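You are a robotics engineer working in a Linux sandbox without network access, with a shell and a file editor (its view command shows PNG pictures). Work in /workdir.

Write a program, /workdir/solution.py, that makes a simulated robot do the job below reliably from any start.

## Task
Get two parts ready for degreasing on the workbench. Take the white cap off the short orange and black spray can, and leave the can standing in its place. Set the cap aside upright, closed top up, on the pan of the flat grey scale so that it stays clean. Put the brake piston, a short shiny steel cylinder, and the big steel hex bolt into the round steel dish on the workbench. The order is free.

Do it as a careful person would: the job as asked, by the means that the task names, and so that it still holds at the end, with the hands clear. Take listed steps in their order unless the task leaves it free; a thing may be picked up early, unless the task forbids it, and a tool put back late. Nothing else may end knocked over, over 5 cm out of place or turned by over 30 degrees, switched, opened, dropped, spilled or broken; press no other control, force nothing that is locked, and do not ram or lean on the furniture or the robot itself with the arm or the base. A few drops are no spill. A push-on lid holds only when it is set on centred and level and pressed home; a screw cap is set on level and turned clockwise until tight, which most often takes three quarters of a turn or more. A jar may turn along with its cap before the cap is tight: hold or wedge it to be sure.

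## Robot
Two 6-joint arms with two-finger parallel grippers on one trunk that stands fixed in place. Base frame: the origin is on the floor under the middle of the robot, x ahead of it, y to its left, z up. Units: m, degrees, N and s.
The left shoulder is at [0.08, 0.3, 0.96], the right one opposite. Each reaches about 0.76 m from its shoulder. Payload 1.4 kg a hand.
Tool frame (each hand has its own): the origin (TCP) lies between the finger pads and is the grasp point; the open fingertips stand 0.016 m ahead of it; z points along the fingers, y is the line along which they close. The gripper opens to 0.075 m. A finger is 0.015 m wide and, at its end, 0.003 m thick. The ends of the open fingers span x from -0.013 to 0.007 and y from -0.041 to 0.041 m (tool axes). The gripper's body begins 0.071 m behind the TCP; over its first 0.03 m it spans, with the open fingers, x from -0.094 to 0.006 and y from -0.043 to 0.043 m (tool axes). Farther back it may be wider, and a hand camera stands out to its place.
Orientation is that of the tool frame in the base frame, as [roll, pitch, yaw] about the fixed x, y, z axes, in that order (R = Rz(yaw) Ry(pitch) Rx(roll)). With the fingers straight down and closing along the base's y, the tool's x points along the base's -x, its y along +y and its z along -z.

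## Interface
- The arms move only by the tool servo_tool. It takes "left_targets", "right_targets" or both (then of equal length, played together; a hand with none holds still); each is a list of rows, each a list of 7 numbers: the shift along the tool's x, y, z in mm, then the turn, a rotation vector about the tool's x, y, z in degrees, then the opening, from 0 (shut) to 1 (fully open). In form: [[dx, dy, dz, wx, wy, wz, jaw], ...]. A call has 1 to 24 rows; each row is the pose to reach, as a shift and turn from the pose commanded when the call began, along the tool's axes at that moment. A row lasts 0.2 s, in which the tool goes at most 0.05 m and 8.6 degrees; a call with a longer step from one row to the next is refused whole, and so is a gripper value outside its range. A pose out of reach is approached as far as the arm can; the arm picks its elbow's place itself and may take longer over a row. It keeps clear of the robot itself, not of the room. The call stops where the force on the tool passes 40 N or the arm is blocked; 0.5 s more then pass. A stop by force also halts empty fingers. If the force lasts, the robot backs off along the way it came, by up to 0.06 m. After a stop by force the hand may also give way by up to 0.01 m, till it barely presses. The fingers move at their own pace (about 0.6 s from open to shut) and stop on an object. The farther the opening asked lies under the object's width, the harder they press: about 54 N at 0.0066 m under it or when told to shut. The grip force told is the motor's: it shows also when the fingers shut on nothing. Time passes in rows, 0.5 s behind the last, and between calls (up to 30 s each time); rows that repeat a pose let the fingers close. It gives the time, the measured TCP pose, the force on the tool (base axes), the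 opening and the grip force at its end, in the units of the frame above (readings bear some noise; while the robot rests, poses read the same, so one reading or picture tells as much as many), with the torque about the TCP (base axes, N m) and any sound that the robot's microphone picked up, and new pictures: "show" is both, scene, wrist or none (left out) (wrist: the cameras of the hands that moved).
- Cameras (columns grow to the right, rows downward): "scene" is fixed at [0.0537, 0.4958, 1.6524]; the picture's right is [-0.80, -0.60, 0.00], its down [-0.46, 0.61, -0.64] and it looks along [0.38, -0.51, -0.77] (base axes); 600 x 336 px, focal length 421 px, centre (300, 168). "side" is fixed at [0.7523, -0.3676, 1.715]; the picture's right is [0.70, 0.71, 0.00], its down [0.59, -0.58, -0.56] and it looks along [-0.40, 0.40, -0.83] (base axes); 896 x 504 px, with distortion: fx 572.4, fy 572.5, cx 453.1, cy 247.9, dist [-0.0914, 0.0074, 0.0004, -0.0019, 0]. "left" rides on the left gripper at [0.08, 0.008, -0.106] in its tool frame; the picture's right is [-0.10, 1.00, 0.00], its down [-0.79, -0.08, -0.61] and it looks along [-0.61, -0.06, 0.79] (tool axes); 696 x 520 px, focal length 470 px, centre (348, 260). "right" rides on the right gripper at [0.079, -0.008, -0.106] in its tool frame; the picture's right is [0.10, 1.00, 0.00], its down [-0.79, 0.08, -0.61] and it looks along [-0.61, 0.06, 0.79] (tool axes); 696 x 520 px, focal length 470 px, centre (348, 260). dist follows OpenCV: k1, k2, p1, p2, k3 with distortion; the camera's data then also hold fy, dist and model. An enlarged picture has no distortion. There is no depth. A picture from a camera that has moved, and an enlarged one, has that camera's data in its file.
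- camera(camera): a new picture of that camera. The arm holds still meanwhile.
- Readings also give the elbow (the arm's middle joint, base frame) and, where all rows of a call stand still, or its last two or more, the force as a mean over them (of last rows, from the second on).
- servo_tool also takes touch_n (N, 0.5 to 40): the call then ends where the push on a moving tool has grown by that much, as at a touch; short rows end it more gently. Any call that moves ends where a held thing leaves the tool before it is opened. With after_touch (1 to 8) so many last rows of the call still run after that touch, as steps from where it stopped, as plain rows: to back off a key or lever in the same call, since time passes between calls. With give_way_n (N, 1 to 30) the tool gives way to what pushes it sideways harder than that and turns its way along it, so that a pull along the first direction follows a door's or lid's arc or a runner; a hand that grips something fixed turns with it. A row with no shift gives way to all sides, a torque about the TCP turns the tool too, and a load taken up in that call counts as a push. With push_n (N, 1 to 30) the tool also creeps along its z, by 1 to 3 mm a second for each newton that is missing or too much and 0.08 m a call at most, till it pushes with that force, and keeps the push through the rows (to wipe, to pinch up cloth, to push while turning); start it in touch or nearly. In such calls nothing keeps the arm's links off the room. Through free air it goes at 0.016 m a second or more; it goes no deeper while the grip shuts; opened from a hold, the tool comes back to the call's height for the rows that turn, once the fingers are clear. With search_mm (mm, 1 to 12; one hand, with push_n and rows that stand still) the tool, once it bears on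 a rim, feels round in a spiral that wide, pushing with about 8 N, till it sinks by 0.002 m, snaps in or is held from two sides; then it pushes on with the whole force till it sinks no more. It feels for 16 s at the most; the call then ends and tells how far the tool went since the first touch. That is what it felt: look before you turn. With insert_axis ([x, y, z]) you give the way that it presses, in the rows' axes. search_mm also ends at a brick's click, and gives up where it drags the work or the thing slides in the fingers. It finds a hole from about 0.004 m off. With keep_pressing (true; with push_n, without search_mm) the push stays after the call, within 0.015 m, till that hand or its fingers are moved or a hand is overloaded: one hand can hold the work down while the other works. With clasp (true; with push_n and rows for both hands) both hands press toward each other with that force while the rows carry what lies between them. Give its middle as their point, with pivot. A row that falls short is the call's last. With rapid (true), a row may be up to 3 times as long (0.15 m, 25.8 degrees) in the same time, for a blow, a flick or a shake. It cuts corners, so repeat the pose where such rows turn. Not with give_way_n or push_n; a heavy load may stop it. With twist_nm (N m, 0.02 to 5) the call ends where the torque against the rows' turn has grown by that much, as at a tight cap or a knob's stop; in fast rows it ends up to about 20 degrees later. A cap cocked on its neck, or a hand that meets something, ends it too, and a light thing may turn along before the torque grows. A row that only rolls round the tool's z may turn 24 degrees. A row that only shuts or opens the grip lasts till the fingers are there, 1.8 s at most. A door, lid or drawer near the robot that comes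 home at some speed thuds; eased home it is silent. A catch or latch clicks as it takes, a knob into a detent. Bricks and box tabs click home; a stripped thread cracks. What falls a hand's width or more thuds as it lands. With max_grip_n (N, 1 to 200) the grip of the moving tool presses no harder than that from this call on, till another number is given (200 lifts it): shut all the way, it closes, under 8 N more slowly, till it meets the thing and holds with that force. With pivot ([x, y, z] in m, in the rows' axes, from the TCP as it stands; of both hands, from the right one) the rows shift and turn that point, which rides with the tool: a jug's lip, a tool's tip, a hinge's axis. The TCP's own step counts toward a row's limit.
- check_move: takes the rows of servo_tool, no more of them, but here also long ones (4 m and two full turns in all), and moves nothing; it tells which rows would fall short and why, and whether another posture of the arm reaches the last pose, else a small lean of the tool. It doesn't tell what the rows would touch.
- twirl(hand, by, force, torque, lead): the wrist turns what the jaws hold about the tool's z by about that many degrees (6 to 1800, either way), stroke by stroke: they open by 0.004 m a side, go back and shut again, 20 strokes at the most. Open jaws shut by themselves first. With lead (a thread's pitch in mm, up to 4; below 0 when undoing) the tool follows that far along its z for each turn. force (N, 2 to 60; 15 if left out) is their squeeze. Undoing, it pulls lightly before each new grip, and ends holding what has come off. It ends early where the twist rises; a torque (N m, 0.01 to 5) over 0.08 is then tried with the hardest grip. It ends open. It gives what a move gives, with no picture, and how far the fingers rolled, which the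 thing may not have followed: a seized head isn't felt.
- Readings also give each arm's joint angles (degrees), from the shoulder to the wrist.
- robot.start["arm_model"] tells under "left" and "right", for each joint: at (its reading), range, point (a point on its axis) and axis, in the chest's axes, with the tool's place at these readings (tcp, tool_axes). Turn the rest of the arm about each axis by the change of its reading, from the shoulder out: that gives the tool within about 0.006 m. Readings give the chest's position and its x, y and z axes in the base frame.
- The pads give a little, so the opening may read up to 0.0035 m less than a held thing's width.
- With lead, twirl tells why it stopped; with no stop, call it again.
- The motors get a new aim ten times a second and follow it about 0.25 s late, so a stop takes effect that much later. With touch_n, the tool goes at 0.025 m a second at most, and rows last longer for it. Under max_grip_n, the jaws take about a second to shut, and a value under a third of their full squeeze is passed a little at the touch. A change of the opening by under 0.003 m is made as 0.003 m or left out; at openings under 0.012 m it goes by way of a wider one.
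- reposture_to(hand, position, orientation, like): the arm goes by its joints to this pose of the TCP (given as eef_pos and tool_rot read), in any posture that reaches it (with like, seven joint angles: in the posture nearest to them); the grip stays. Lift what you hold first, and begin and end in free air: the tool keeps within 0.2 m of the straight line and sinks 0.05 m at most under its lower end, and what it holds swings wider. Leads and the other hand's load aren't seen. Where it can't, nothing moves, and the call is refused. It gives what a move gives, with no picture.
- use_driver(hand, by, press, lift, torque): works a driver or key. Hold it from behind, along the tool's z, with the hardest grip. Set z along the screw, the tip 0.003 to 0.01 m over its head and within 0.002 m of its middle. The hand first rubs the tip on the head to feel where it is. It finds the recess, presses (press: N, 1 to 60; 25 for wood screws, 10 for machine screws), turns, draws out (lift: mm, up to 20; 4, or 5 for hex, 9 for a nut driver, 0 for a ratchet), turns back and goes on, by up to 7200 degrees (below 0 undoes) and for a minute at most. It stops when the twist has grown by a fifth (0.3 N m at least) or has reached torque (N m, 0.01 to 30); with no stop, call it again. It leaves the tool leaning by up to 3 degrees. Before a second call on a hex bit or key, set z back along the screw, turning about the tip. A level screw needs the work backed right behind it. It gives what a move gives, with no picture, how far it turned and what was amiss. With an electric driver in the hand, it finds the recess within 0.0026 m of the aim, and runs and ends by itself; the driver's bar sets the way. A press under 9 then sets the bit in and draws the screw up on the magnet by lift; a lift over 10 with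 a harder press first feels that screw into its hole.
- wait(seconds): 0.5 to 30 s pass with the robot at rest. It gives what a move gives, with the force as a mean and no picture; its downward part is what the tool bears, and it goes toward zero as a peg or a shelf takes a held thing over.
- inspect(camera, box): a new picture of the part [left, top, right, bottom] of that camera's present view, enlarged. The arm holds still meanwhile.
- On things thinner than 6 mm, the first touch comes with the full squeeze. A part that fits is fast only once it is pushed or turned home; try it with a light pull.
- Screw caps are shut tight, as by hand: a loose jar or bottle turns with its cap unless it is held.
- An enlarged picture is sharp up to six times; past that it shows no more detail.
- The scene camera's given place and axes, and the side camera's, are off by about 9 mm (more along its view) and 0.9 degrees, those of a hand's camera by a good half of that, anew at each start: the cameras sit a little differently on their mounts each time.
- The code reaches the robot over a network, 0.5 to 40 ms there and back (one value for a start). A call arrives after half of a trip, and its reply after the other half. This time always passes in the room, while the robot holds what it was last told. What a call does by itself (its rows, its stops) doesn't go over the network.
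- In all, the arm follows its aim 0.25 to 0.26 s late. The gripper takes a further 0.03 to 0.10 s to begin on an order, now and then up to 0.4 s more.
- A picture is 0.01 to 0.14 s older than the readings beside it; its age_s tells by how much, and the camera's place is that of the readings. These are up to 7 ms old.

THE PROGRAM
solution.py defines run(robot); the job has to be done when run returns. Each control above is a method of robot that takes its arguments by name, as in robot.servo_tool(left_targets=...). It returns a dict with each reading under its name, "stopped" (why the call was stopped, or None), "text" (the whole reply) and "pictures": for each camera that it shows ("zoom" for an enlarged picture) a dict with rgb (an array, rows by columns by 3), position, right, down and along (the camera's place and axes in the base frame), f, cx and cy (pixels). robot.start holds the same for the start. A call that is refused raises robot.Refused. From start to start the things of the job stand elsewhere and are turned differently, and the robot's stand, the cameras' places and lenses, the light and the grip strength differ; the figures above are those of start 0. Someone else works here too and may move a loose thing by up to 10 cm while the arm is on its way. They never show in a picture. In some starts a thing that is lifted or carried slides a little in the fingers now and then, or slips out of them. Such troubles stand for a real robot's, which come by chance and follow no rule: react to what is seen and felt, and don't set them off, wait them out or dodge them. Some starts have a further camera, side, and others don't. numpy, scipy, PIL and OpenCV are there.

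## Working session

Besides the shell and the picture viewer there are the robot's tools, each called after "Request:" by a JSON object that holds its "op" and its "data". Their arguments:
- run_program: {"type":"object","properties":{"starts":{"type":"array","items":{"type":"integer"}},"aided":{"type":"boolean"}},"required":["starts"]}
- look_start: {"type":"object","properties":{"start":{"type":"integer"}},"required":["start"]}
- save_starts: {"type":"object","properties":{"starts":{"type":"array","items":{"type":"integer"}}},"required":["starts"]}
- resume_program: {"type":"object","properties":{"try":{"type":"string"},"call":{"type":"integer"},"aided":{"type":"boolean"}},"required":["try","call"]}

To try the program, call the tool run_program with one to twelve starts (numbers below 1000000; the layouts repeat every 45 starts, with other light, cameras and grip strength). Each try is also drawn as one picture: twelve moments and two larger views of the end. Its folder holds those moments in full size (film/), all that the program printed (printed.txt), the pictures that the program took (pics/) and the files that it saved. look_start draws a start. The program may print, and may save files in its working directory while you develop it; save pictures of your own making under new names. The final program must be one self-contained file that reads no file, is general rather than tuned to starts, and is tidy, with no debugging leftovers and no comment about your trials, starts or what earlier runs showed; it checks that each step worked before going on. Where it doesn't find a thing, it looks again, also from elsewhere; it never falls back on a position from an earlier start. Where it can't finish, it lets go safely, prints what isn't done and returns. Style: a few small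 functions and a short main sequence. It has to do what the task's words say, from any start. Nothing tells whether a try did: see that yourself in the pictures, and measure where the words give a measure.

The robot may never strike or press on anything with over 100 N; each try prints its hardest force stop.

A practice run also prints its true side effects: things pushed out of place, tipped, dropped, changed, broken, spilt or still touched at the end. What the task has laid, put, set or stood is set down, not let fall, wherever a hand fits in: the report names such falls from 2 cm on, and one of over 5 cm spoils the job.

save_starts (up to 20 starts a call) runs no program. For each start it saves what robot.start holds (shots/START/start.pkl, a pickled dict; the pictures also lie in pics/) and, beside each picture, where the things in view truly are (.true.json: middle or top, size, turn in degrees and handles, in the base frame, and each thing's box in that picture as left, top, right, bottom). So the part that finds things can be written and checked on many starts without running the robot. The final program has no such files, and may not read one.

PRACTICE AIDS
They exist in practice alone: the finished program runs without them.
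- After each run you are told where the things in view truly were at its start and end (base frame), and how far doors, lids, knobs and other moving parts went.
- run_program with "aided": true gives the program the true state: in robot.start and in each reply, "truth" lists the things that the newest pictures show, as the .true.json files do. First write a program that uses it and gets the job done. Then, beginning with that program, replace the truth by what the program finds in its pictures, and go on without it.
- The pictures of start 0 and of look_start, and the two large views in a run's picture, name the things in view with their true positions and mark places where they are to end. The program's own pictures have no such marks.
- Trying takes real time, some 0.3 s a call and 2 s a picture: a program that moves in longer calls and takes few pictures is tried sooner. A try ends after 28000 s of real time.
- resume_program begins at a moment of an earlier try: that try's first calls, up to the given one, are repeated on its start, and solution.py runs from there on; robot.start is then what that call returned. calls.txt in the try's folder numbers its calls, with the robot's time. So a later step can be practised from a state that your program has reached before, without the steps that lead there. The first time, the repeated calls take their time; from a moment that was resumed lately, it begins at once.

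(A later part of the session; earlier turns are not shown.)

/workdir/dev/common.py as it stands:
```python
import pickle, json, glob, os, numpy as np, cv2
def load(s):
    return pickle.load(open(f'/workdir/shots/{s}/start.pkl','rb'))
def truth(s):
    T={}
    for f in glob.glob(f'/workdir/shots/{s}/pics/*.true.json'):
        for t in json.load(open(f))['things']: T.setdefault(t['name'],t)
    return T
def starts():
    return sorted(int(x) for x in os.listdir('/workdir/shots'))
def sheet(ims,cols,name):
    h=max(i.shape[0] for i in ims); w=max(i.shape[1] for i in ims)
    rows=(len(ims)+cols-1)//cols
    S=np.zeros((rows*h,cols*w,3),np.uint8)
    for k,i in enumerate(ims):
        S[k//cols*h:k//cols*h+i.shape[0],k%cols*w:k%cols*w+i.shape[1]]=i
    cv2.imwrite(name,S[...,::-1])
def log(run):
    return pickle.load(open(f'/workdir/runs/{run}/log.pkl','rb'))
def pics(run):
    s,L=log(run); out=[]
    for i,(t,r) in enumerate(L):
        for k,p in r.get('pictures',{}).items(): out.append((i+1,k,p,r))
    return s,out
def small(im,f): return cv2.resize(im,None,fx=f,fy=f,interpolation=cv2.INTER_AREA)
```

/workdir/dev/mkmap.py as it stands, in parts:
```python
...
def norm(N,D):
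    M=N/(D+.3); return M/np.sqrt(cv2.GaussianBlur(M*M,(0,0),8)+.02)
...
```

```bash
mkdir -p /workdir/dev/src; cd /workdir/dev/src; cat > a_geom.py <<'E'
"""Spray cap onto the scale; brake piston and hex bolt into the steel dish.

The hands are first calibrated against the scene camera by the grain of the
bench top. Things are then found by matching their shapes in several views.
Poses are 4 x 4 matrices in the base frame; lengths are metres.
"""
import cv2
import numpy as np
from scipy.optimize import least_squares
from scipy.spatial.transform import Rotation

BENCH = 0.85
UPPER_ARM, FOREARM = 0.264, 0.2522
JOINT_LOW = np.radians([-140, -85, 0, -71, -85, -114])
JOINT_HIGH = np.radians([140, 115, 158, 99, 85, 114])
FINGERTIPS = np.array([[0.007, -0.0388, 0.015], [0.007, 0.0388, 0.015]])


# ---------------------------------------------------------------- geometry

def shift(x, y, z):
    pose = np.tile(np.eye(4), np.broadcast(x, y, z).shape + (1, 1))
    pose[..., 0, 3], pose[..., 1, 3], pose[..., 2, 3] = x, y, z
    return pose


def turn(axis, angle):
    i, j = (axis + 1) % 3, (axis + 2) % 3
    pose = np.tile(np.eye(4), np.shape(angle) + (1, 1))
    pose[..., i, i] = pose[..., j, j] = np.cos(angle)
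    pose[..., j, i], pose[..., i, j] = np.sin(angle), -np.sin(angle)
    return pose


def frame(position, rotation):
    pose = shift(*position)
    pose[:3, :3] = rotation.as_matrix()
    return pose


def twist(six):
    return frame(six[:3], Rotation.from_rotvec(six[3:]))


def place(pose, points):
    """Points given in the axes of one pose, or of many, in the base frame."""
    return points @ np.swapaxes(pose[..., :3, :3], -1, -2) + pose[..., None, :3, 3]


def aim(point, heading, tilt, roll=0.0):
    """Tool pose with the fingers `tilt` degrees up from straight down."""
    return (shift(*np.moveaxis(point, -1, 0)) @ turn(2, np.radians(heading))
            @ turn(1, np.radians(180 - tilt)) @ turn(2, np.radians(roll)))


def links(base, q):
    """Elbow, wrist and tool poses at the joint angles q."""
    q = np.moveaxis(q, -1, 0)
    shoulder = shift(*base) @ turn(2, q[0]) @ shift(0.02, 0, 0) @ turn(1, q[1])
    elbow = shoulder @ shift(0, 0, UPPER_ARM) @ turn(1, q[2])
    wrist = elbow @ shift(0, 0, FOREARM) @ turn(1, q[3])
    flange = wrist @ shift(0, 0, 0.074) @ turn(0, q[4]) @ turn(2, q[5])
    return elbow, wrist, flange @ shift(0.044, 0, 0.1663)


def joints(base, tool):
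    """Joint angles for tool poses, and the reach that is left to spare."""
    x, y, z = np.moveaxis((tool @ shift(-0.044, 0, -0.1663))[..., :3, 3] - base, -1, 0)
    yaw = np.arctan2(y, x)
    m = turn(2, -yaw) @ tool
    pitch = np.arctan2(m[..., 0, 2], m[..., 2, 2]) % (2 * np.pi)
    out, up = np.hypot(x, y) - 0.02 - 0.074 * np.sin(pitch), z - 0.074 * np.cos(pitch)
    cosine = (out ** 2 + up ** 2 - UPPER_ARM ** 2 - FOREARM ** 2) / (2 * UPPER_ARM * FOREARM)
    bend = np.arccos(np.clip(cosine, -1, 1))
    lean = np.arctan2(out, up) - np.arctan2(FOREARM * np.sin(bend), UPPER_ARM + FOREARM * np.cos(bend))
    q = [yaw, lean, bend, pitch - lean - bend, np.arcsin(np.clip(-m[..., 1, 2], -1, 1)),
         np.arctan2(m[..., 1, 0], m[..., 1, 1])]
    return np.stack(q, -1), UPPER_ARM + FOREARM - np.hypot(out, up)
E
cat > b_view.py <<'E'


# ---------------------------------------------------------------- pictures

AREA, PIXEL, MAP_SIZE = np.array([0.25, -0.6]), 0.001, (650, 1200)


def blur(image, sigma):
    return cv2.GaussianBlur(image, (0, 0), sigma)


def camera_pose(picture):
    axes = np.transpose([picture["right"], picture["down"], picture["along"]])
    return frame(picture["position"], Rotation.from_matrix(axes))


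class View:
    """A picture together with the pose of its camera."""

    def __init__(self, picture, pose):
        self.rgb, self.pose = picture["rgb"], pose
        f = picture["f"]
        self.lens = np.array([[f, 0, picture["cx"] - 0.5], [0, f, picture["cy"] - 0.5], [0, 0, 1]])

    def project(self, points):
        seen = (points - self.pose[:3, 3]) @ self.pose[:3, :3] @ self.lens.T
        return seen[..., :2] / np.maximum(seen[..., 2:], 1e-6)

    def on_bench(self, pixels):
        rays = np.c_[pixels, np.ones(len(pixels))] @ np.linalg.inv(self.lens).T @ self.pose[:3, :3].T
        eye = self.pose[:3, 3]
        return eye + rays * (BENCH - eye[2]) / np.minimum(rays[:, 2:], -1e-6)

    def from_above(self, image, z=BENCH):
        """The image as a map of the plane at height z; columns run along x."""
        grid = np.c_[np.eye(3, 2) * PIXEL, np.r_[AREA, z] - self.pose[:3, 3]]
        warp = self.lens @ self.pose[:3, :3].T @ grid
        top = cv2.warpPerspective(image, warp, MAP_SIZE, flags=cv2.WARP_INVERSE_MAP | cv2.INTER_LINEAR)
        columns, rows = np.ogrid[:MAP_SIZE[0], :MAP_SIZE[1]]
        top[(warp[2, 0] * columns + warp[2, 1] * rows + warp[2, 2]).T <= 0] = 0
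        return top


def map_points(cells):
    return np.c_[AREA + PIXEL * cells, np.full(len(cells), BENCH)]


def grain(view):
    """Map of the wood's fine pattern at unit contrast, zero off the wood."""
    top = view.from_above(view.rgb).astype(np.float32)
    red, green, blue = np.log(np.moveaxis(blur(top, 1.5), 2, 0) + 4)
    wood = (abs(red - green - 0.17) < 0.22) & (abs(green - blue - 0.33) < 0.28) & (green > 3.5)
    light = np.log(top.mean(2) + 8)
    band = blur(light, 1) - blur(light, 4)
    return band / np.sqrt(blur(band ** 2, 6) + 1e-5) * cv2.erode(np.uint8(wood), np.ones((5, 5)))


def match_grain(view, reference, reach, half=20):
    """Bench points as the view has them, and where the reference map has them."""
    pattern, eye = grain(view), view.pose[:3, 3]
    cells = np.mgrid[half:MAP_SIZE[0] - half:24, half:MAP_SIZE[1] - half:24].reshape(2, -1).T
    near = np.linalg.norm(map_points(cells) - eye, axis=1) < 3 * (eye[2] - BENCH)
    pairs = []
    for u, v in cells[near]:
        patch = pattern[v - half:v + half + 1, u - half:u + half + 1]
        if (patch != 0).mean() < 0.75:
            continue
        left, top = max(0, u - half - reach), max(0, v - half - reach)
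        window = reference[top:v + half + reach + 1, left:u + half + reach + 1]
        _, best, _, (du, dv) = cv2.minMaxLoc(cv2.matchTemplate(window, patch, cv2.TM_CCORR))
        if best > 0.2 * patch.size:
            pairs.append([[u, v], [left + half + du, top + half + dv]])
    pairs = np.float32(pairs).reshape(-1, 2, 2)
    if len(pairs) >= 8:
        agree = cv2.findHomography(pairs[:, 0], pairs[:, 1], cv2.RANSAC, 2.5, maxIters=4000)[1]
        pairs = pairs[agree.ravel() > 0]
    return map_points(pairs[:, 0]), map_points(pairs[:, 1])


def camera_mount(pictures, mount):
    """Correct a hand camera's place on its hand by where it shows the open fingertips."""
    view = View(pictures[0], mount)
    red = np.array([blur(picture["rgb"][..., 0].astype(np.float32), 0.8) for picture in pictures])
    tips = []
    for u, v in view.project(FINGERTIPS).astype(int):
        window = np.sort(red[:, v - 55:v + 65, u - 60:u + 60], 0)[-2:].mean(0)
        dark = np.uint8(window < (np.percentile(window, 3) + np.percentile(window, 70)) / 2)
        labels = cv2.connectedComponents(cv2.morphologyEx(dark, cv2.MORPH_OPEN, np.ones((3, 3))))[1]
        rows, columns = np.nonzero(labels == np.bincount(labels[-1], labels[-1] > 0).argmax())
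        tips.append([columns[rows <= rows.min() + 3].mean() + u - 60, rows.min() - 0.5 + v - 55])
    fit = least_squares(lambda offset: (view.project(FINGERTIPS - offset) - tips).ravel(),
                        np.zeros(3), x_scale=0.001)
    return shift(*fit.x) @ mount, abs(fit.fun).max() < 5 and abs(fit.x).max() < 0.016
E
cd ..; cat > t_tips.py <<'E'
from common import *
exec(open('src/a_geom.py').read()+open('src/b_view.py').read())
np.set_printoptions(suppress=True,linewidth=200,precision=1)
for run in('004_start0','004_start1','004_start3','004_start6'):
    s,P=pics(run)
    for h in('left','right'):
        V=[(p,r) for i,k,p,r in P if k==h and r[h+'_grip_width']>.07]
        p,r=V[0]; T=frame(r[h+'_eef_pos'],Rotation.from_euler('xyz',r[h+'_tool_rot'],degrees=True)); m=np.linalg.inv(T)@camera_pose(p)
        for sel in([0,1,2,3,4],[5,6,7,11],range(14)):
            m2,ok=camera_mount([V[i][0] for i in sel],m); print(run,h,m[:3,3]*1000,(m2-m)[:3,3]*1000,ok)
        print(m[:3,:3].round(4).tolist())
E
python3 t_tips.py
```

```text
004_start0 left [  80.3    7.4 -106.7] [-6.2 -1.7  0.7] True
004_start0 left [  80.3    7.4 -106.7] [-4.5 -0.4 -2.9] True
004_start0 left [  80.3    7.4 -106.7] [-6.2 -1.7  0.7] True
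[[-0.0991, -0.7861, -0.6101], [0.9951, -0.0766, -0.063], [0.0028, -0.6134, 0.7898]]
004_start0 right [  80.4   -7.8 -107.2] [ 3.   6.2 -3.9] True
004_start0 right [  80.4   -7.8 -107.2] [ 3.2  6.2 -3.8] True
004_start0 right [  80.4   -7.8 -107.2] [ 3.   6.2 -3.8] True
[[0.0959, -0.7863, -0.6104], [0.9954, 0.0775, 0.0565], [0.0029, -0.613, 0.7901]]
004_start1 left [  80.5    6.8 -107.1] [-2.2  2.9  5.9] True
004_start1 left [  80.5    6.8 -107.1] [-2.3  2.9  6. ] True
004_start1 left [  80.5    6.8 -107.1] [-2.2  2.9  5.9] True
[[-0.0995, -0.7862, -0.6099], [0.995, -0.0789, -0.0606], [-0.0005, -0.6129, 0.7901]]
004_start1 right [  80.5   -8.3 -107. ] [4.6 1.  1.8] True
004_start1 right [  80.5   -8.3 -107. ] [4.5 0.9 1.9] True
004_start1 right [  80.5   -8.3 -107. ] [4.6 0.9 1.8] True
[[0.0964, -0.7867, -0.6098], [0.9953, 0.0756, 0.0597], [-0.0009, -0.6127, 0.7903]]
004_start3 left [  80.2    7.1 -106.7] [-5.1  2.6  3.1] True
004_start3 left [  80.2    7.1 -106.7] [-5.1  2.6  3. ] True
004_start3 left [  80.2    7.1 -106.7] [-5.1  2.6  3. ] True
[[-0.0964, -0.7872, -0.6091], [0.9953, -0.0769, -0.0582], [-0.001, -0.6119, 0.7909]]
004_start3 right [  80.7   -7.8 -106.3] [-11.3   3.5   4.3] True
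004_start3 right [  80.7   -7.8 -106.3] [-11.3   3.5   4.3] True
004_start3 right [  80.7   -7.8 -106.3] [-11.3   3.5   4.4] True
[[0.0975, -0.7871, -0.6091], [0.9952, 0.0772, 0.0596], [0.0001, -0.612, 0.7909]]
004_start6 left [  79.5    8.4 -106.8] [-1.8  2.1 -5.7] True
004_start6 left [  79.5    8.4 -106.8] [-1.7  2.1 -5.6] True
004_start6 left [  79.5    8.4 -106.8] [-1.8  2.1 -5.7] True
[[-0.0982, -0.7882, -0.6076], [0.9952, -0.0782, -0.0594], [-0.0007, -0.6105, 0.792]]
004_start6 right [  79.    -6.9 -106.4] [ 2.   5.9 -2.7] True
004_start6 right [  79.    -6.9 -106.4] [ 1.9  5.9 -2.8] True
004_start6 right [  79.    -6.9 -106.4] [ 2.1  5.9 -2.8] True
[[0.097, -0.7879, -0.6081], [0.9953, 0.0766, 0.0596], [-0.0004, -0.611, 0.7916]]
```

```bash
cd /workdir/dev/src; cat > c_arm.py <<'E'


# ---------------------------------------------------------------- arms

def way(base, start, goal, count):
    """Poses from start to goal: straight if they are near, else by the joints."""
    part = np.linspace(0, 1, count + 1)[1:, None]
    if np.linalg.norm(goal[:3, 3] - start[:3, 3]) > 0.09:
        return links(base, joints(base, start)[0] * (1 - part) + joints(base, goal)[0] * part)[2]
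    spin = Rotation.from_matrix(start[:3, :3].T @ goal[:3, :3]).as_rotvec()
    poses = shift(*(start[:3, 3] * (1 - part) + goal[:3, 3] * part).T)
    poses[:, :3, :3] = start[:3, :3] @ Rotation.from_rotvec(spin * part).as_matrix()
    return poses


def step_sizes(origin, poses):
    """Shift (mm) and turn (degrees) from origin to each pose, in the origin's axes."""
    relative = np.linalg.inv(origin) @ poses
    return np.c_[relative[:, :3, 3] * 1000, Rotation.from_matrix(relative[:, :3, :3]).as_rotvec(degrees=True)]


class Arm:
    """One arm, moved in true poses: its readings are corrected by the calibration."""

    def __init__(self, robot, name, side):
        self.robot, self.name, self.side = robot, name, side
        self.base = np.array([0.06, 0.3 * side, 0.96])
        self.state, self.jaw = robot.start, 1.0
        self.error = np.zeros(15)       # joint offsets, base shift, tool twist
        self.mount = np.linalg.inv(self.reading()) @ camera_pose(robot.start["pictures"][name])

    def read(self, key):
        return self.state[f"{self.name}_{key}"]

    def reading(self):
        return frame(self.read("eef_pos"), Rotation.from_euler("xyz", self.read("tool_rot"), degrees=True))

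    def true(self, readings, error=None):
        error = self.error if error is None else error
        q = joints(self.base, readings)[0] + error[:6]
        return links(self.base + error[6:9], q)[2] @ twist(error[9:])

    def joints(self, poses):
        """Joint readings at true poses, and the reach that is left to spare."""
        q, spare = joints(self.base + self.error[6:9], poses @ np.linalg.inv(twist(self.error[9:])))
        return q - self.error[:6], spare

    def pose(self):
        return self.true(self.reading())

    def move(self, *goals, jaw=None, pace=1.0, **options):
        """Go through the goals; returns why the arm was stopped, if it was."""
        self.jaw = self.jaw if jaw is None else jaw
        stops = [self.pose(), *goals]
        path = np.concatenate([way(self.base, a, b, 60) for a, b in zip(stops, stops[1:])])
        path = links(self.base, self.joints(np.r_[stops[:1], path])[0])[2]
        steps = step_sizes(path[:-1], path[1:])
        length = np.cumsum(np.maximum(np.linalg.norm(steps[:, :3], axis=1) / 38,
                                      np.linalg.norm(steps[:, 3:], axis=1) / 6.5)) / pace
        ease = (1 - np.cos(np.linspace(0, np.pi, int(length[-1] * 1.4) + 2)[1:])) / 2
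        path = path[1:][np.r_[np.searchsorted(length, ease[:-1] * length[-1]), -1]]
        for first in range(0, len(path), 24):
            origin = self.reading() if first == 0 else path[first - 1]
            if self.send(step_sizes(origin, path[first:first + 24]), **options):
                break
        return self.state["stopped"]

    def send(self, steps, **options):
        rows = [[*map(float, step), self.jaw] for step in steps]
        self.state = self.robot.servo_tool(**{f"{self.name}_targets": rows}, **options)
        return self.state["stopped"]

    def settle(self, goal, within=0.0015, tries=5):
        """Creep up to the goal against the joints' friction."""
        for _ in range(tries):
            if np.linalg.norm(self.pose()[:3, 3] - goal[:3, 3]) < within or self.move(goal):
                break

    def grip(self, jaw, **options):
        self.jaw = jaw
        self.send(np.zeros((2, 6)), **options)
        return self.read("grip_width")

    def picture(self):
        return self.robot.camera(camera=self.name)["pictures"][self.name]

    def view(self, picture, reading):
        return View(picture, self.true(reading) @ self.mount)

    def polar(self, radius, bearing, z, heading, tilt):
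        """Tool pose about the shoulder; the angles count toward the robot's middle."""
        angle = np.radians(-self.side * bearing)
        point = np.array([self.base[0] + radius * np.cos(angle), self.base[1] + radius * np.sin(angle), z])
        return aim(point, -self.side * heading, tilt)


class Eyes:
    """The scene camera and the hand cameras, calibrated against each other."""

    def __init__(self, robot, arms):
        self.robot, self.arms = robot, arms
        self.plain = robot.start["pictures"]["scene"]
        self.given = camera_pose(self.plain)
        self.error, self.samples = np.zeros(6), []

    def scene_pose(self, error=None):
        return self.given @ twist(self.error if error is None else error)

    def scene(self):
        """The scene camera's whole view, put together from enlarged parts."""
        height, width = self.plain["rgb"].shape[:2]
        whole = {key: self.plain[key] * 3 for key in ("f", "cx", "cy")}
        whole["rgb"] = np.zeros((height * 3, width * 3, 3), np.uint8)
        for row, column in np.ndindex(3, 3):
            box = [column * width // 3, row * height // 3, (column + 1) * width // 3, (row + 1) * height // 3]
            part = View(self.robot.inspect(camera="scene", box=box)["pictures"]["zoom"], None)
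            warp = np.array([[1, 0, -3 * box[0]], [0, 1, -3 * box[1]], [0, 0, 1]]) @ View(whole, None).lens
            whole["rgb"][3 * box[1]:3 * box[3], 3 * box[0]:3 * box[2]] = cv2.warpPerspective(
                part.rgb, warp @ np.linalg.inv(part.lens), (width, height), borderMode=cv2.BORDER_REPLICATE)
        return whole

    def set_reference(self, picture):
        self.reference = View(picture, self.given)
        self.pattern = grain(self.reference)

    def register(self, arm, picture, reading):
        """Refine the calibration by a hand picture, if enough of its grain is recognised."""
        fresh = not any(sample[0] is arm for sample in self.samples)
        nudges = [np.zeros(3), *np.radians(np.r_[np.eye(3), -np.eye(3)] * 4)] if fresh else [np.zeros(3)]
        for nudge in nudges:
            view = arm.view(picture, reading)
            view.pose = view.pose @ twist(np.r_[0, 0, 0, nudge])
            here, there = match_grain(view, self.pattern, 60 if fresh else 35)
            if len(here) >= (30 if fresh else 18):
                pick = np.linspace(0, len(here) - 1, min(len(here), 50)).astype(int)
                self.samples.append((arm, reading, View({**picture, "rgb": None}, None),
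                                     view.project(here[pick]), self.reference.project(there[pick])))
                self.adjust()
                return True
        return False

    def adjust(self):
        """Fit the errors of the scene camera and both arms to all matched grain."""
        arm_spread = [0.01, 0.01, 0.015, 0.05, 0.04, 0.03] + [0.012] * 3 + [0.002] * 3 + [0.01, 0.01, 0.04]
        spread = np.r_[[0.006] * 3, [0.009] * 3, arm_spread, arm_spread]

        def misfit(scaled):
            scene, *errors = np.split(scaled * spread, [6, 21])
            reference = View({**self.plain, "rgb": None}, self.scene_pose(scene))
            reference.lens = self.reference.lens
            gaps = [scaled]
            for arm, error in zip(self.arms, errors):
                own = [sample for sample in self.samples if sample[0] is arm]
                poses = arm.true(np.reshape([sample[1] for sample in own], (-1, 4, 4)), error) @ arm.mount
                for pose, (_, _, view, here, there) in zip(poses, own):
                    view.pose = pose
                    points = view.on_bench(here)
                    scatter = 0.002 * np.sum((points - pose[:3, 3]) ** 2, 1, keepdims=True) / 0.3 / (pose[2, 3] - BENCH)
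                    gaps.append(((points - reference.on_bench(there))[:, :2] / (0.001 + scatter)).ravel())
            return np.concatenate(gaps)

        now = np.concatenate([self.error] + [arm.error for arm in self.arms]) / spread
        fit = least_squares(misfit, now, max_nfev=8)
        self.error, self.arms[0].error, self.arms[1].error = np.split(fit.x * spread, [6, 21])
E
cat > z_dev.py <<'E'


# ---- development only
import pickle, time, builtins
LOG=[]; NOTES=[]
def note(*a): NOTES.append(' '.join(str(np.round(x,4).tolist()) if isinstance(x,(np.ndarray,np.floating,float)) else str(x) for x in a))
class Rec:
    def __init__(s,robot): s.r=robot; s.start=robot.start; s.Refused=robot.Refused
    def __getattr__(s,name):
        def f(**kw):
            r=getattr(s.r,name)(**kw); LOG.append(((name,kw),r))
            if name=='servo_tool':
                h='left' if 'left_targets' in kw else 'right'
                extra=[l for l in r['text'].split('\n') if not any(k in l for k in('eef_pos','tool_rot','_force','torque:','grip_width','joint angles','elbow','chest','time_s','joints allow'))]
                note('   #%d'%len(LOG),r['time_s'],h,len(kw[h+'_targets']),'rows',np.round(kw[h+'_targets'][-1],1).tolist(),{k:v for k,v in kw.items() if 'targets' not in k} or '','->',r[h+'_eef_pos'],'F',r[h+'_force'],'w',r[h+'_grip_width'],r[h+'_finger_force'],r['stopped'] or '',extra or '')
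            return r
        return f
_run=run
def run(robot):
    t=time.process_time()
    try: _run(Rec(robot))
    finally:
        note('cpu',time.process_time()-t,'calls',len(LOG))
        pickle.dump((robot.start,LOG),open('log.pkl','wb')); open('notes.txt','w').write('\n'.join(NOTES)+'\n')
E
cat > x_survey.py <<'E'


SURVEY=[(0.27, 20, 1.02, 20, 10), (0.28, 45, 1.04, 50, 15), (0.30, 35, 1.06, 10, 20), (0.30, 0, 1.06, 25, 20), (0.22, 25, 1.04, 25, 25)]
def calibrate(robot):
    arms=[Arm(robot,'left',1),Arm(robot,'right',-1)]; eyes=Eyes(robot,arms)
    for arm in arms:
        arm.move(shift(0,0,.05)@arm.pose())
        arm.move(aim(arm.pose()[:3,3]+[0,0,.04],0,15), arm.polar(0.16,-10,1.04,-10,25))
    eyes.whole=eyes.scene(); eyes.set_reference(eyes.whole)
    for arm in arms:
        shots=[]
        for p in SURVEY:
            arm.move(arm.polar(*p)); shots.append((arm.picture(),arm.reading()))
        arm.move(arm.polar(0.16,-10,1.04,-10,25))
        arm.mount,ok=camera_mount([s[0] for s in shots],arm.mount); note('mount',ok,arm.mount[:3,3])
        for s in shots: 
            t=time.process_time(); note('reg',eyes.register(arm,*s),len(eyes.samples[-1][3]) if eyes.samples else 0,time.process_time()-t)
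        note('err',np.degrees(arm.error[:6]),arm.error[6:12]*1000,np.degrees(arm.error[12:]))
    return arms,eyes
def tr(robot,name):
    return np.array([t.get('centre') or t.get('top') for t in robot.start['truth'] if t['name']==name][0])
E
cat > x_collect.py <<'E'
def run(robot):
    arms,eyes=calibrate(robot); left,right=arms
    def over(arm,P,back,z,tilt):
        d=P[:2]-arm.base[:2]; r=np.hypot(*d); b=np.degrees(np.arctan2(d[1],d[0]))*-arm.side
        rr=min(r-back,.33+tilt*.005)
        arm.move(arm.polar(rr,b,z,b,tilt)); note('reg',eyes.register(arm,arm.picture(),arm.reading()))
    can=tr(robot,'lid')
    over(right,tr(robot,'steel parts dish'),.08,1.05,20)
    over(right,tr(robot,'brake piston'),.04,1.06,22)
    over(right,tr(robot,'M10 hex bolt'),.04,1.06,25)
    over(right,can,.14,1.06,40)
    robot.inspect(camera='right',box=[0,0,696,520])
    right.move(right.polar(0.16,-10,1.04,-10,25))
    over(left,tr(robot,'scale pan'),.08,1.05,22)
    over(left,can,.14,1.06,40)
E
cat > ../mk.sh <<'E'
#!/bin/bash
cd /workdir/dev/src; cat "$@" > /workdir/solution.py
E
chmod +x ../mk.sh; ../mk.sh a_geom.py b_view.py c_arm.py x_survey.py x_collect.py z_dev.py; python3 -c "exec(open('/workdir/solution.py').read())"
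```

```text
(no output)
```

Request:
{"op": "run_program", "data": {"starts": [6,21], "aided": true}}

```text
start 6: the program ran to its end; ended at 52 s after 49 calls; force stops 0; side effects: none; picture: runs/006_start6/film.png
truly, at the start (base frame, m): small capped brake cleaner can middle [0.479, 0.067, 0.931], turned 55.0 degrees; lid middle [0.479, 0.067, 1.003], turned 55.0 degrees; scale pan top [0.47, 0.25, 0.883], turned -90.0 degrees; brake piston middle [0.337, -0.116, 0.865], turned -75.0 degrees; steel parts dish middle [0.48, -0.264, 0.871], turned 129.0 degrees; M10 hex bolt middle [0.629, -0.131, 0.858], turned 113.0 degrees; scale tare key middle [0.37, 0.197, 0.879], slid to -0.0 (shut 0.0, open 0.002); parts scale middle [0.445, 0.25, 0.866], turned -90.0 degrees; sponge middle [0.63, -0.305, 0.866]; brake cleaner can middle [0.62, 0.265, 0.996], turned -90.0 degrees; copper paste tin middle [0.625, 0.16, 0.863], turned -90.0 degrees; left workbench drawer middle [0.625, 0.289, 0.724], slid to 0.0 (shut 0.0, open 0.685); middle workbench drawer middle [0.625, -0.15, 0.724], slid to 0.0 (shut 0.0, open 0.685); brake disc middle [0.67, -0.47, 0.852], turned -90.0 degrees; bench can spray button middle [0.62, 0.265, 1.153], slid to -0.0 (shut 0.0, open 0.003); wire brush middle [0.725, -0.21, 0.87], turned -90.0 degrees
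truly, at the end (base frame, m): small capped brake cleaner can middle [0.479, 0.067, 0.931], turned 55.0 degrees; lid middle [0.479, 0.067, 1.003], turned 55.0 degrees; scale pan top [0.47, 0.25, 0.883], turned -90.0 degrees; brake piston middle [0.337, -0.116, 0.865], turned -75.0 degrees; steel parts dish middle [0.48, -0.264, 0.871], turned 129.0 degrees; M10 hex bolt middle [0.629, -0.131, 0.858], turned 113.0 degrees; scale tare key middle [0.37, 0.197, 0.879], slid to -0.0 (shut 0.0, open 0.002); parts scale middle [0.445, 0.25, 0.866], turned -90.0 degrees; brake cleaner can middle [0.62, 0.265, 0.996], turned -90.0 degrees; bench can spray button middle [0.62, 0.265, 1.153], slid to -0.0 (shut 0.0, open 0.003); copper paste tin middle [0.625, 0.16, 0.863], turned -90.0 degrees; spanner middle [0.68, 0.02, 0.854], turned -90.0 degrees; radiator cap middle [0.735, 0.23, 0.856], turned -90.0 degrees; sponge middle [0.63, -0.305, 0.866]; motorcycle battery middle [0.79, 0.07, 0.921], turned -90.0 degrees
truly, parts that move: scale tare key slides from 0 (shut) to 2 (open) mm: -0 at the start, -0 to -0 on the way, -0 at the end; left workbench drawer slides from 0 (shut) to 685 (open) mm: 0 at the start, 0 to 0 on the way, 0 at the end; middle workbench drawer slides from 0 (shut) to 685 (open) mm: 0 at the start, 0 to 0 on the way, 0 at the end; bench can spray button slides from 0 (shut) to 3 (open) mm: -0 at the start, -0 to -0 on the way, -0 at the end

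start 21: the program ran to its end; ended at 53 s after 49 calls; force stops 0; side effects: none; picture: runs/006_start21/film.png
truly, at the start (base frame, m): small capped brake cleaner can middle [0.499, 0.047, 0.931], turned 86.0 degrees; lid middle [0.499, 0.047, 1.003], turned 86.0 degrees; scale pan top [0.47, 0.3, 0.883], turned -90.0 degrees; brake piston middle [0.4, -0.096, 0.865], turned 138.0 degrees; steel parts dish middle [0.412, -0.231, 0.871], turned 79.0 degrees; M10 hex bolt middle [0.611, -0.089, 0.858], turned -13.0 degrees; scale tare key middle [0.37, 0.247, 0.879], slid to -0.0 (shut 0.0, open 0.002); parts scale middle [0.445, 0.3, 0.866], turned -90.0 degrees; sponge middle [0.63, -0.255, 0.866]; brake disc middle [0.67, -0.42, 0.852], turned -90.0 degrees; brake cleaner can middle [0.62, 0.315, 0.996], turned -90.0 degrees; copper paste tin middle [0.625, 0.21, 0.863], turned -90.0 degrees; wire brush middle [0.725, -0.16, 0.87], turned -90.0 degrees; middle workbench drawer middle [0.625, -0.1, 0.724], slid to 0.0 (shut 0.0, open 0.685); left workbench drawer middle [0.625, 0.339, 0.724], slid to 0.0 (shut 0.0, open 0.685); measuring jug middle [0.63, -0.62, 0.922], turned -90.0 degrees
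truly, at the end (base frame, m): small capped brake cleaner can middle [0.499, 0.047, 0.931], turned 86.0 degrees; lid middle [0.499, 0.047, 1.003], turned 86.0 degrees; scale pan top [0.47, 0.3, 0.883], turned -90.0 degrees; brake piston middle [0.4, -0.096, 0.865], turned 138.0 degrees; steel parts dish middle [0.412, -0.231, 0.871], turned 79.0 degrees; M10 hex bolt middle [0.611, -0.089, 0.858], turned -13.0 degrees; scale tare key middle [0.37, 0.247, 0.879], slid to -0.0 (shut 0.0, open 0.002); parts scale middle [0.445, 0.3, 0.866], turned -90.0 degrees; brake cleaner can middle [0.62, 0.315, 0.996], turned -90.0 degrees; copper paste tin middle [0.625, 0.21, 0.863], turned -90.0 degrees; bench can spray button middle [0.62, 0.315, 1.153], slid to -0.0 (shut 0.0, open 0.003); spanner middle [0.68, 0.07, 0.854], turned -90.0 degrees; motorcycle battery middle [0.79, 0.12, 0.921], turned -90.0 degrees; radiator cap middle [0.735, 0.28, 0.856], turned -90.0 degrees
truly, parts that move: scale tare key slides from 0 (shut) to 2 (open) mm: -0 at the start, -0 to -0 on the way, -0 at the end; middle workbench drawer slides from 0 (shut) to 685 (open) mm: 0 at the start, 0 to 0 on the way, 0 at the end; left workbench drawer slides from 0 (shut) to 685 (open) mm: 0 at the start, 0 to 0 on the way, 0 at the end; bench can spray button slides from 0 (shut) to 3 (open) mm: -0 at the start, -0 to -0 on the way, -0 at the end
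```

```bash
cd /workdir/dev; for r in 006_start6 006_start21; do grep -v '#' ../runs/$r/notes.txt | tr '\n' ';'; echo; done; grep '#' ../runs/006_start21/notes.txt | cut -c1-170 | sed -n '1,4p;15,24p'; python3 -c "
from common import *
ims=[]
for run in('006_start6','006_start21'):
    s,P=pics(run)
    ims+=[small(p['rgb'][::-1,::-1],.55) for i,k,p,r in P if i>24][(-12 if run=='006_start6' else -8):]
sheet(ims,5,'a.png')
"; ls -l --time-style=full-iso ../runs/006_start*/notes.txt
```

```text
mount True [0.078, 0.0106, -0.1124];reg True 38 0.27;reg True 50 0.3378;reg True 50 0.3788;reg True 50 0.3259;reg True 50 0.3841;err [-0.7533, -0.0059, -0.1023, -0.8343, 1.2446, -2.7574] [-9.4042, 7.2032, 2.4047, 2.4945, -0.6519, 0.4925] [-0.1032, -0.4344, -4.2443];mount True [0.0809, -0.0011, -0.1093];reg True 50 0.3397;reg True 43 0.2974;reg True 50 0.2511;reg True 50 0.2551;reg True 50 0.2607;err [0.6996, -0.1702, -0.8268, 1.4822, 1.4828, 0.0542] [-1.519, 1.3765, -3.1566, 2.7437, -0.2784, -1.4725] [-0.2602, -0.0851, 0.377];reg True;reg True;reg True;reg True;reg True;reg True;cpu 6.4995 calls 49;
mount True [0.0763, 0.0029, -0.1068];reg True 50 0.3209;reg True 50 0.2395;reg True 50 0.3069;reg True 50 0.3233;reg True 50 0.3203;err [-0.7121, -0.1415, -0.2659, 0.1673, -1.2966, -0.3556] [5.7855, 0.5326, 0.6722, 2.057, 0.9938, -1.3071] [-0.2829, 0.0079, -1.6342];mount True [0.0797, -0.006, -0.1087];reg True 50 0.5713;reg True 50 0.3643;reg True 50 0.4392;reg True 50 0.4351;reg True 50 0.4684;err [0.7025, 0.1492, -0.2834, 1.9021, 0.6644, 0.7725] [5.8696, -1.2443, 0.7778, 2.3677, 0.2924, -1.4807] [0.4077, -0.0078, 1.0784];reg True;reg True;reg True;reg True;reg True;reg True;cpu 7.1634 calls 49;
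   #1 1.0 left 2 rows [0.0, -0.3, -50.0, 0.0, 0.0, 0.0, 1.0]  -> [0.3043, 0.3015, 0.9307] F [0.3, -0.4, -1.7] w 0.0751 0.0  
   #2 3.2 left 8 rows [88.0, 26.0, -108.4, -2.4, -25.7, -9.6, 1.0]  -> [0.2185, 0.3263, 1.0438] F [2.6, -1.2, -0.5] w 0.0751 0.0  
   #3 4.1 right 2 rows [-1.1, 0.7, -50.0, 0.0, 0.0, -0.0, 1.0]  -> [0.3987, -0.3008, 0.9373] F [-0.7, -0.2, -2.6] w 0.0751 0.1  
   #4 6.9 right 11 rows [180.3, -26.3, -104.4, 3.0, -24.6, 9.3, 1.0]  -> [0.2198, -0.3259, 1.0437] F [1.3, 1.8, 2.2] w 0.0751 0.0  
   #33 32.0 right 6 rows [57.2, 125.8, 0.8, -0.6, -5.0, -0.6, 1.0]  -> [0.2591, -0.2088, 1.0406] F [2.9, -1.5, 4.0] w 0.0751 0.0  
   #35 34.2 right 8 rows [80.7, -89.3, -37.4, 15.4, -0.2, 32.2, 1.0]  -> [0.2191, -0.3267, 1.0417] F [1.1, 2.1, 2.0] w 0.0751 0.1  
   #36 38.2 right 6 rows [-95.9, 100.2, 37.9, -9.4, 4.1, -20.3, 1.0]  -> [0.3316, -0.2497, 1.0451] F [-3.6, -1.8, -3.7] w 0.0751 0.0  
   #38 40.5 right 6 rows [-64.4, 126.3, 9.8, -7.8, -2.9, -19.8, 1.0]  -> [0.3714, -0.1125, 1.0625] F [-6.0, -3.6, -6.8] w 0.0751 0.0  
   #40 42.5 right 5 rows [-77.3, -82.5, 35.6, 4.7, -2.5, 9.6, 1.0]  -> [0.4876, -0.132, 1.0629] F [-10.2, -3.8, -6.8] w 0.0751 0.0  
   #42 44.7 right 6 rows [44.9, 125.4, -23.7, -9.2, -14.2, -14.0, 1.0]  -> [0.397, -0.0389, 1.0597] F [3.5, 2.2, 1.9] w 0.0751 0.0  
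   #45 48.7 right 14 rows [257.9, -114.9, -193.7, 26.2, 12.8, 39.9, 1.0]  -> [0.219, -0.3295, 1.0404] F [1.8, 1.1, 2.0] w 0.0751 0.0  
   #46 50.7 left 7 rows [-149.3, -61.1, 65.1, 5.4, 4.1, 10.4, 1.0]  -> [0.3852, 0.2977, 1.0431] F [-0.6, 1.3, -0.5] w 0.0751 0.0  
   #48 53.2 left 8 rows [-1.8, -186.5, -12.9, 14.9, -18.2, 26.8, 1.0]  -> [0.3817, 0.1106, 1.0569] F [2.2, -1.3, 1.9] w 0.0751 0.0  
-rw-r--r-- 1 agent agent 3637 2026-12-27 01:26:20.865379264 +0000 ../runs/006_start21/notes.txt
-rw-r--r-- 1 agent agent 3646 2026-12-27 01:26:18.414042606 +0000 ../runs/006_start6/notes.txt
```

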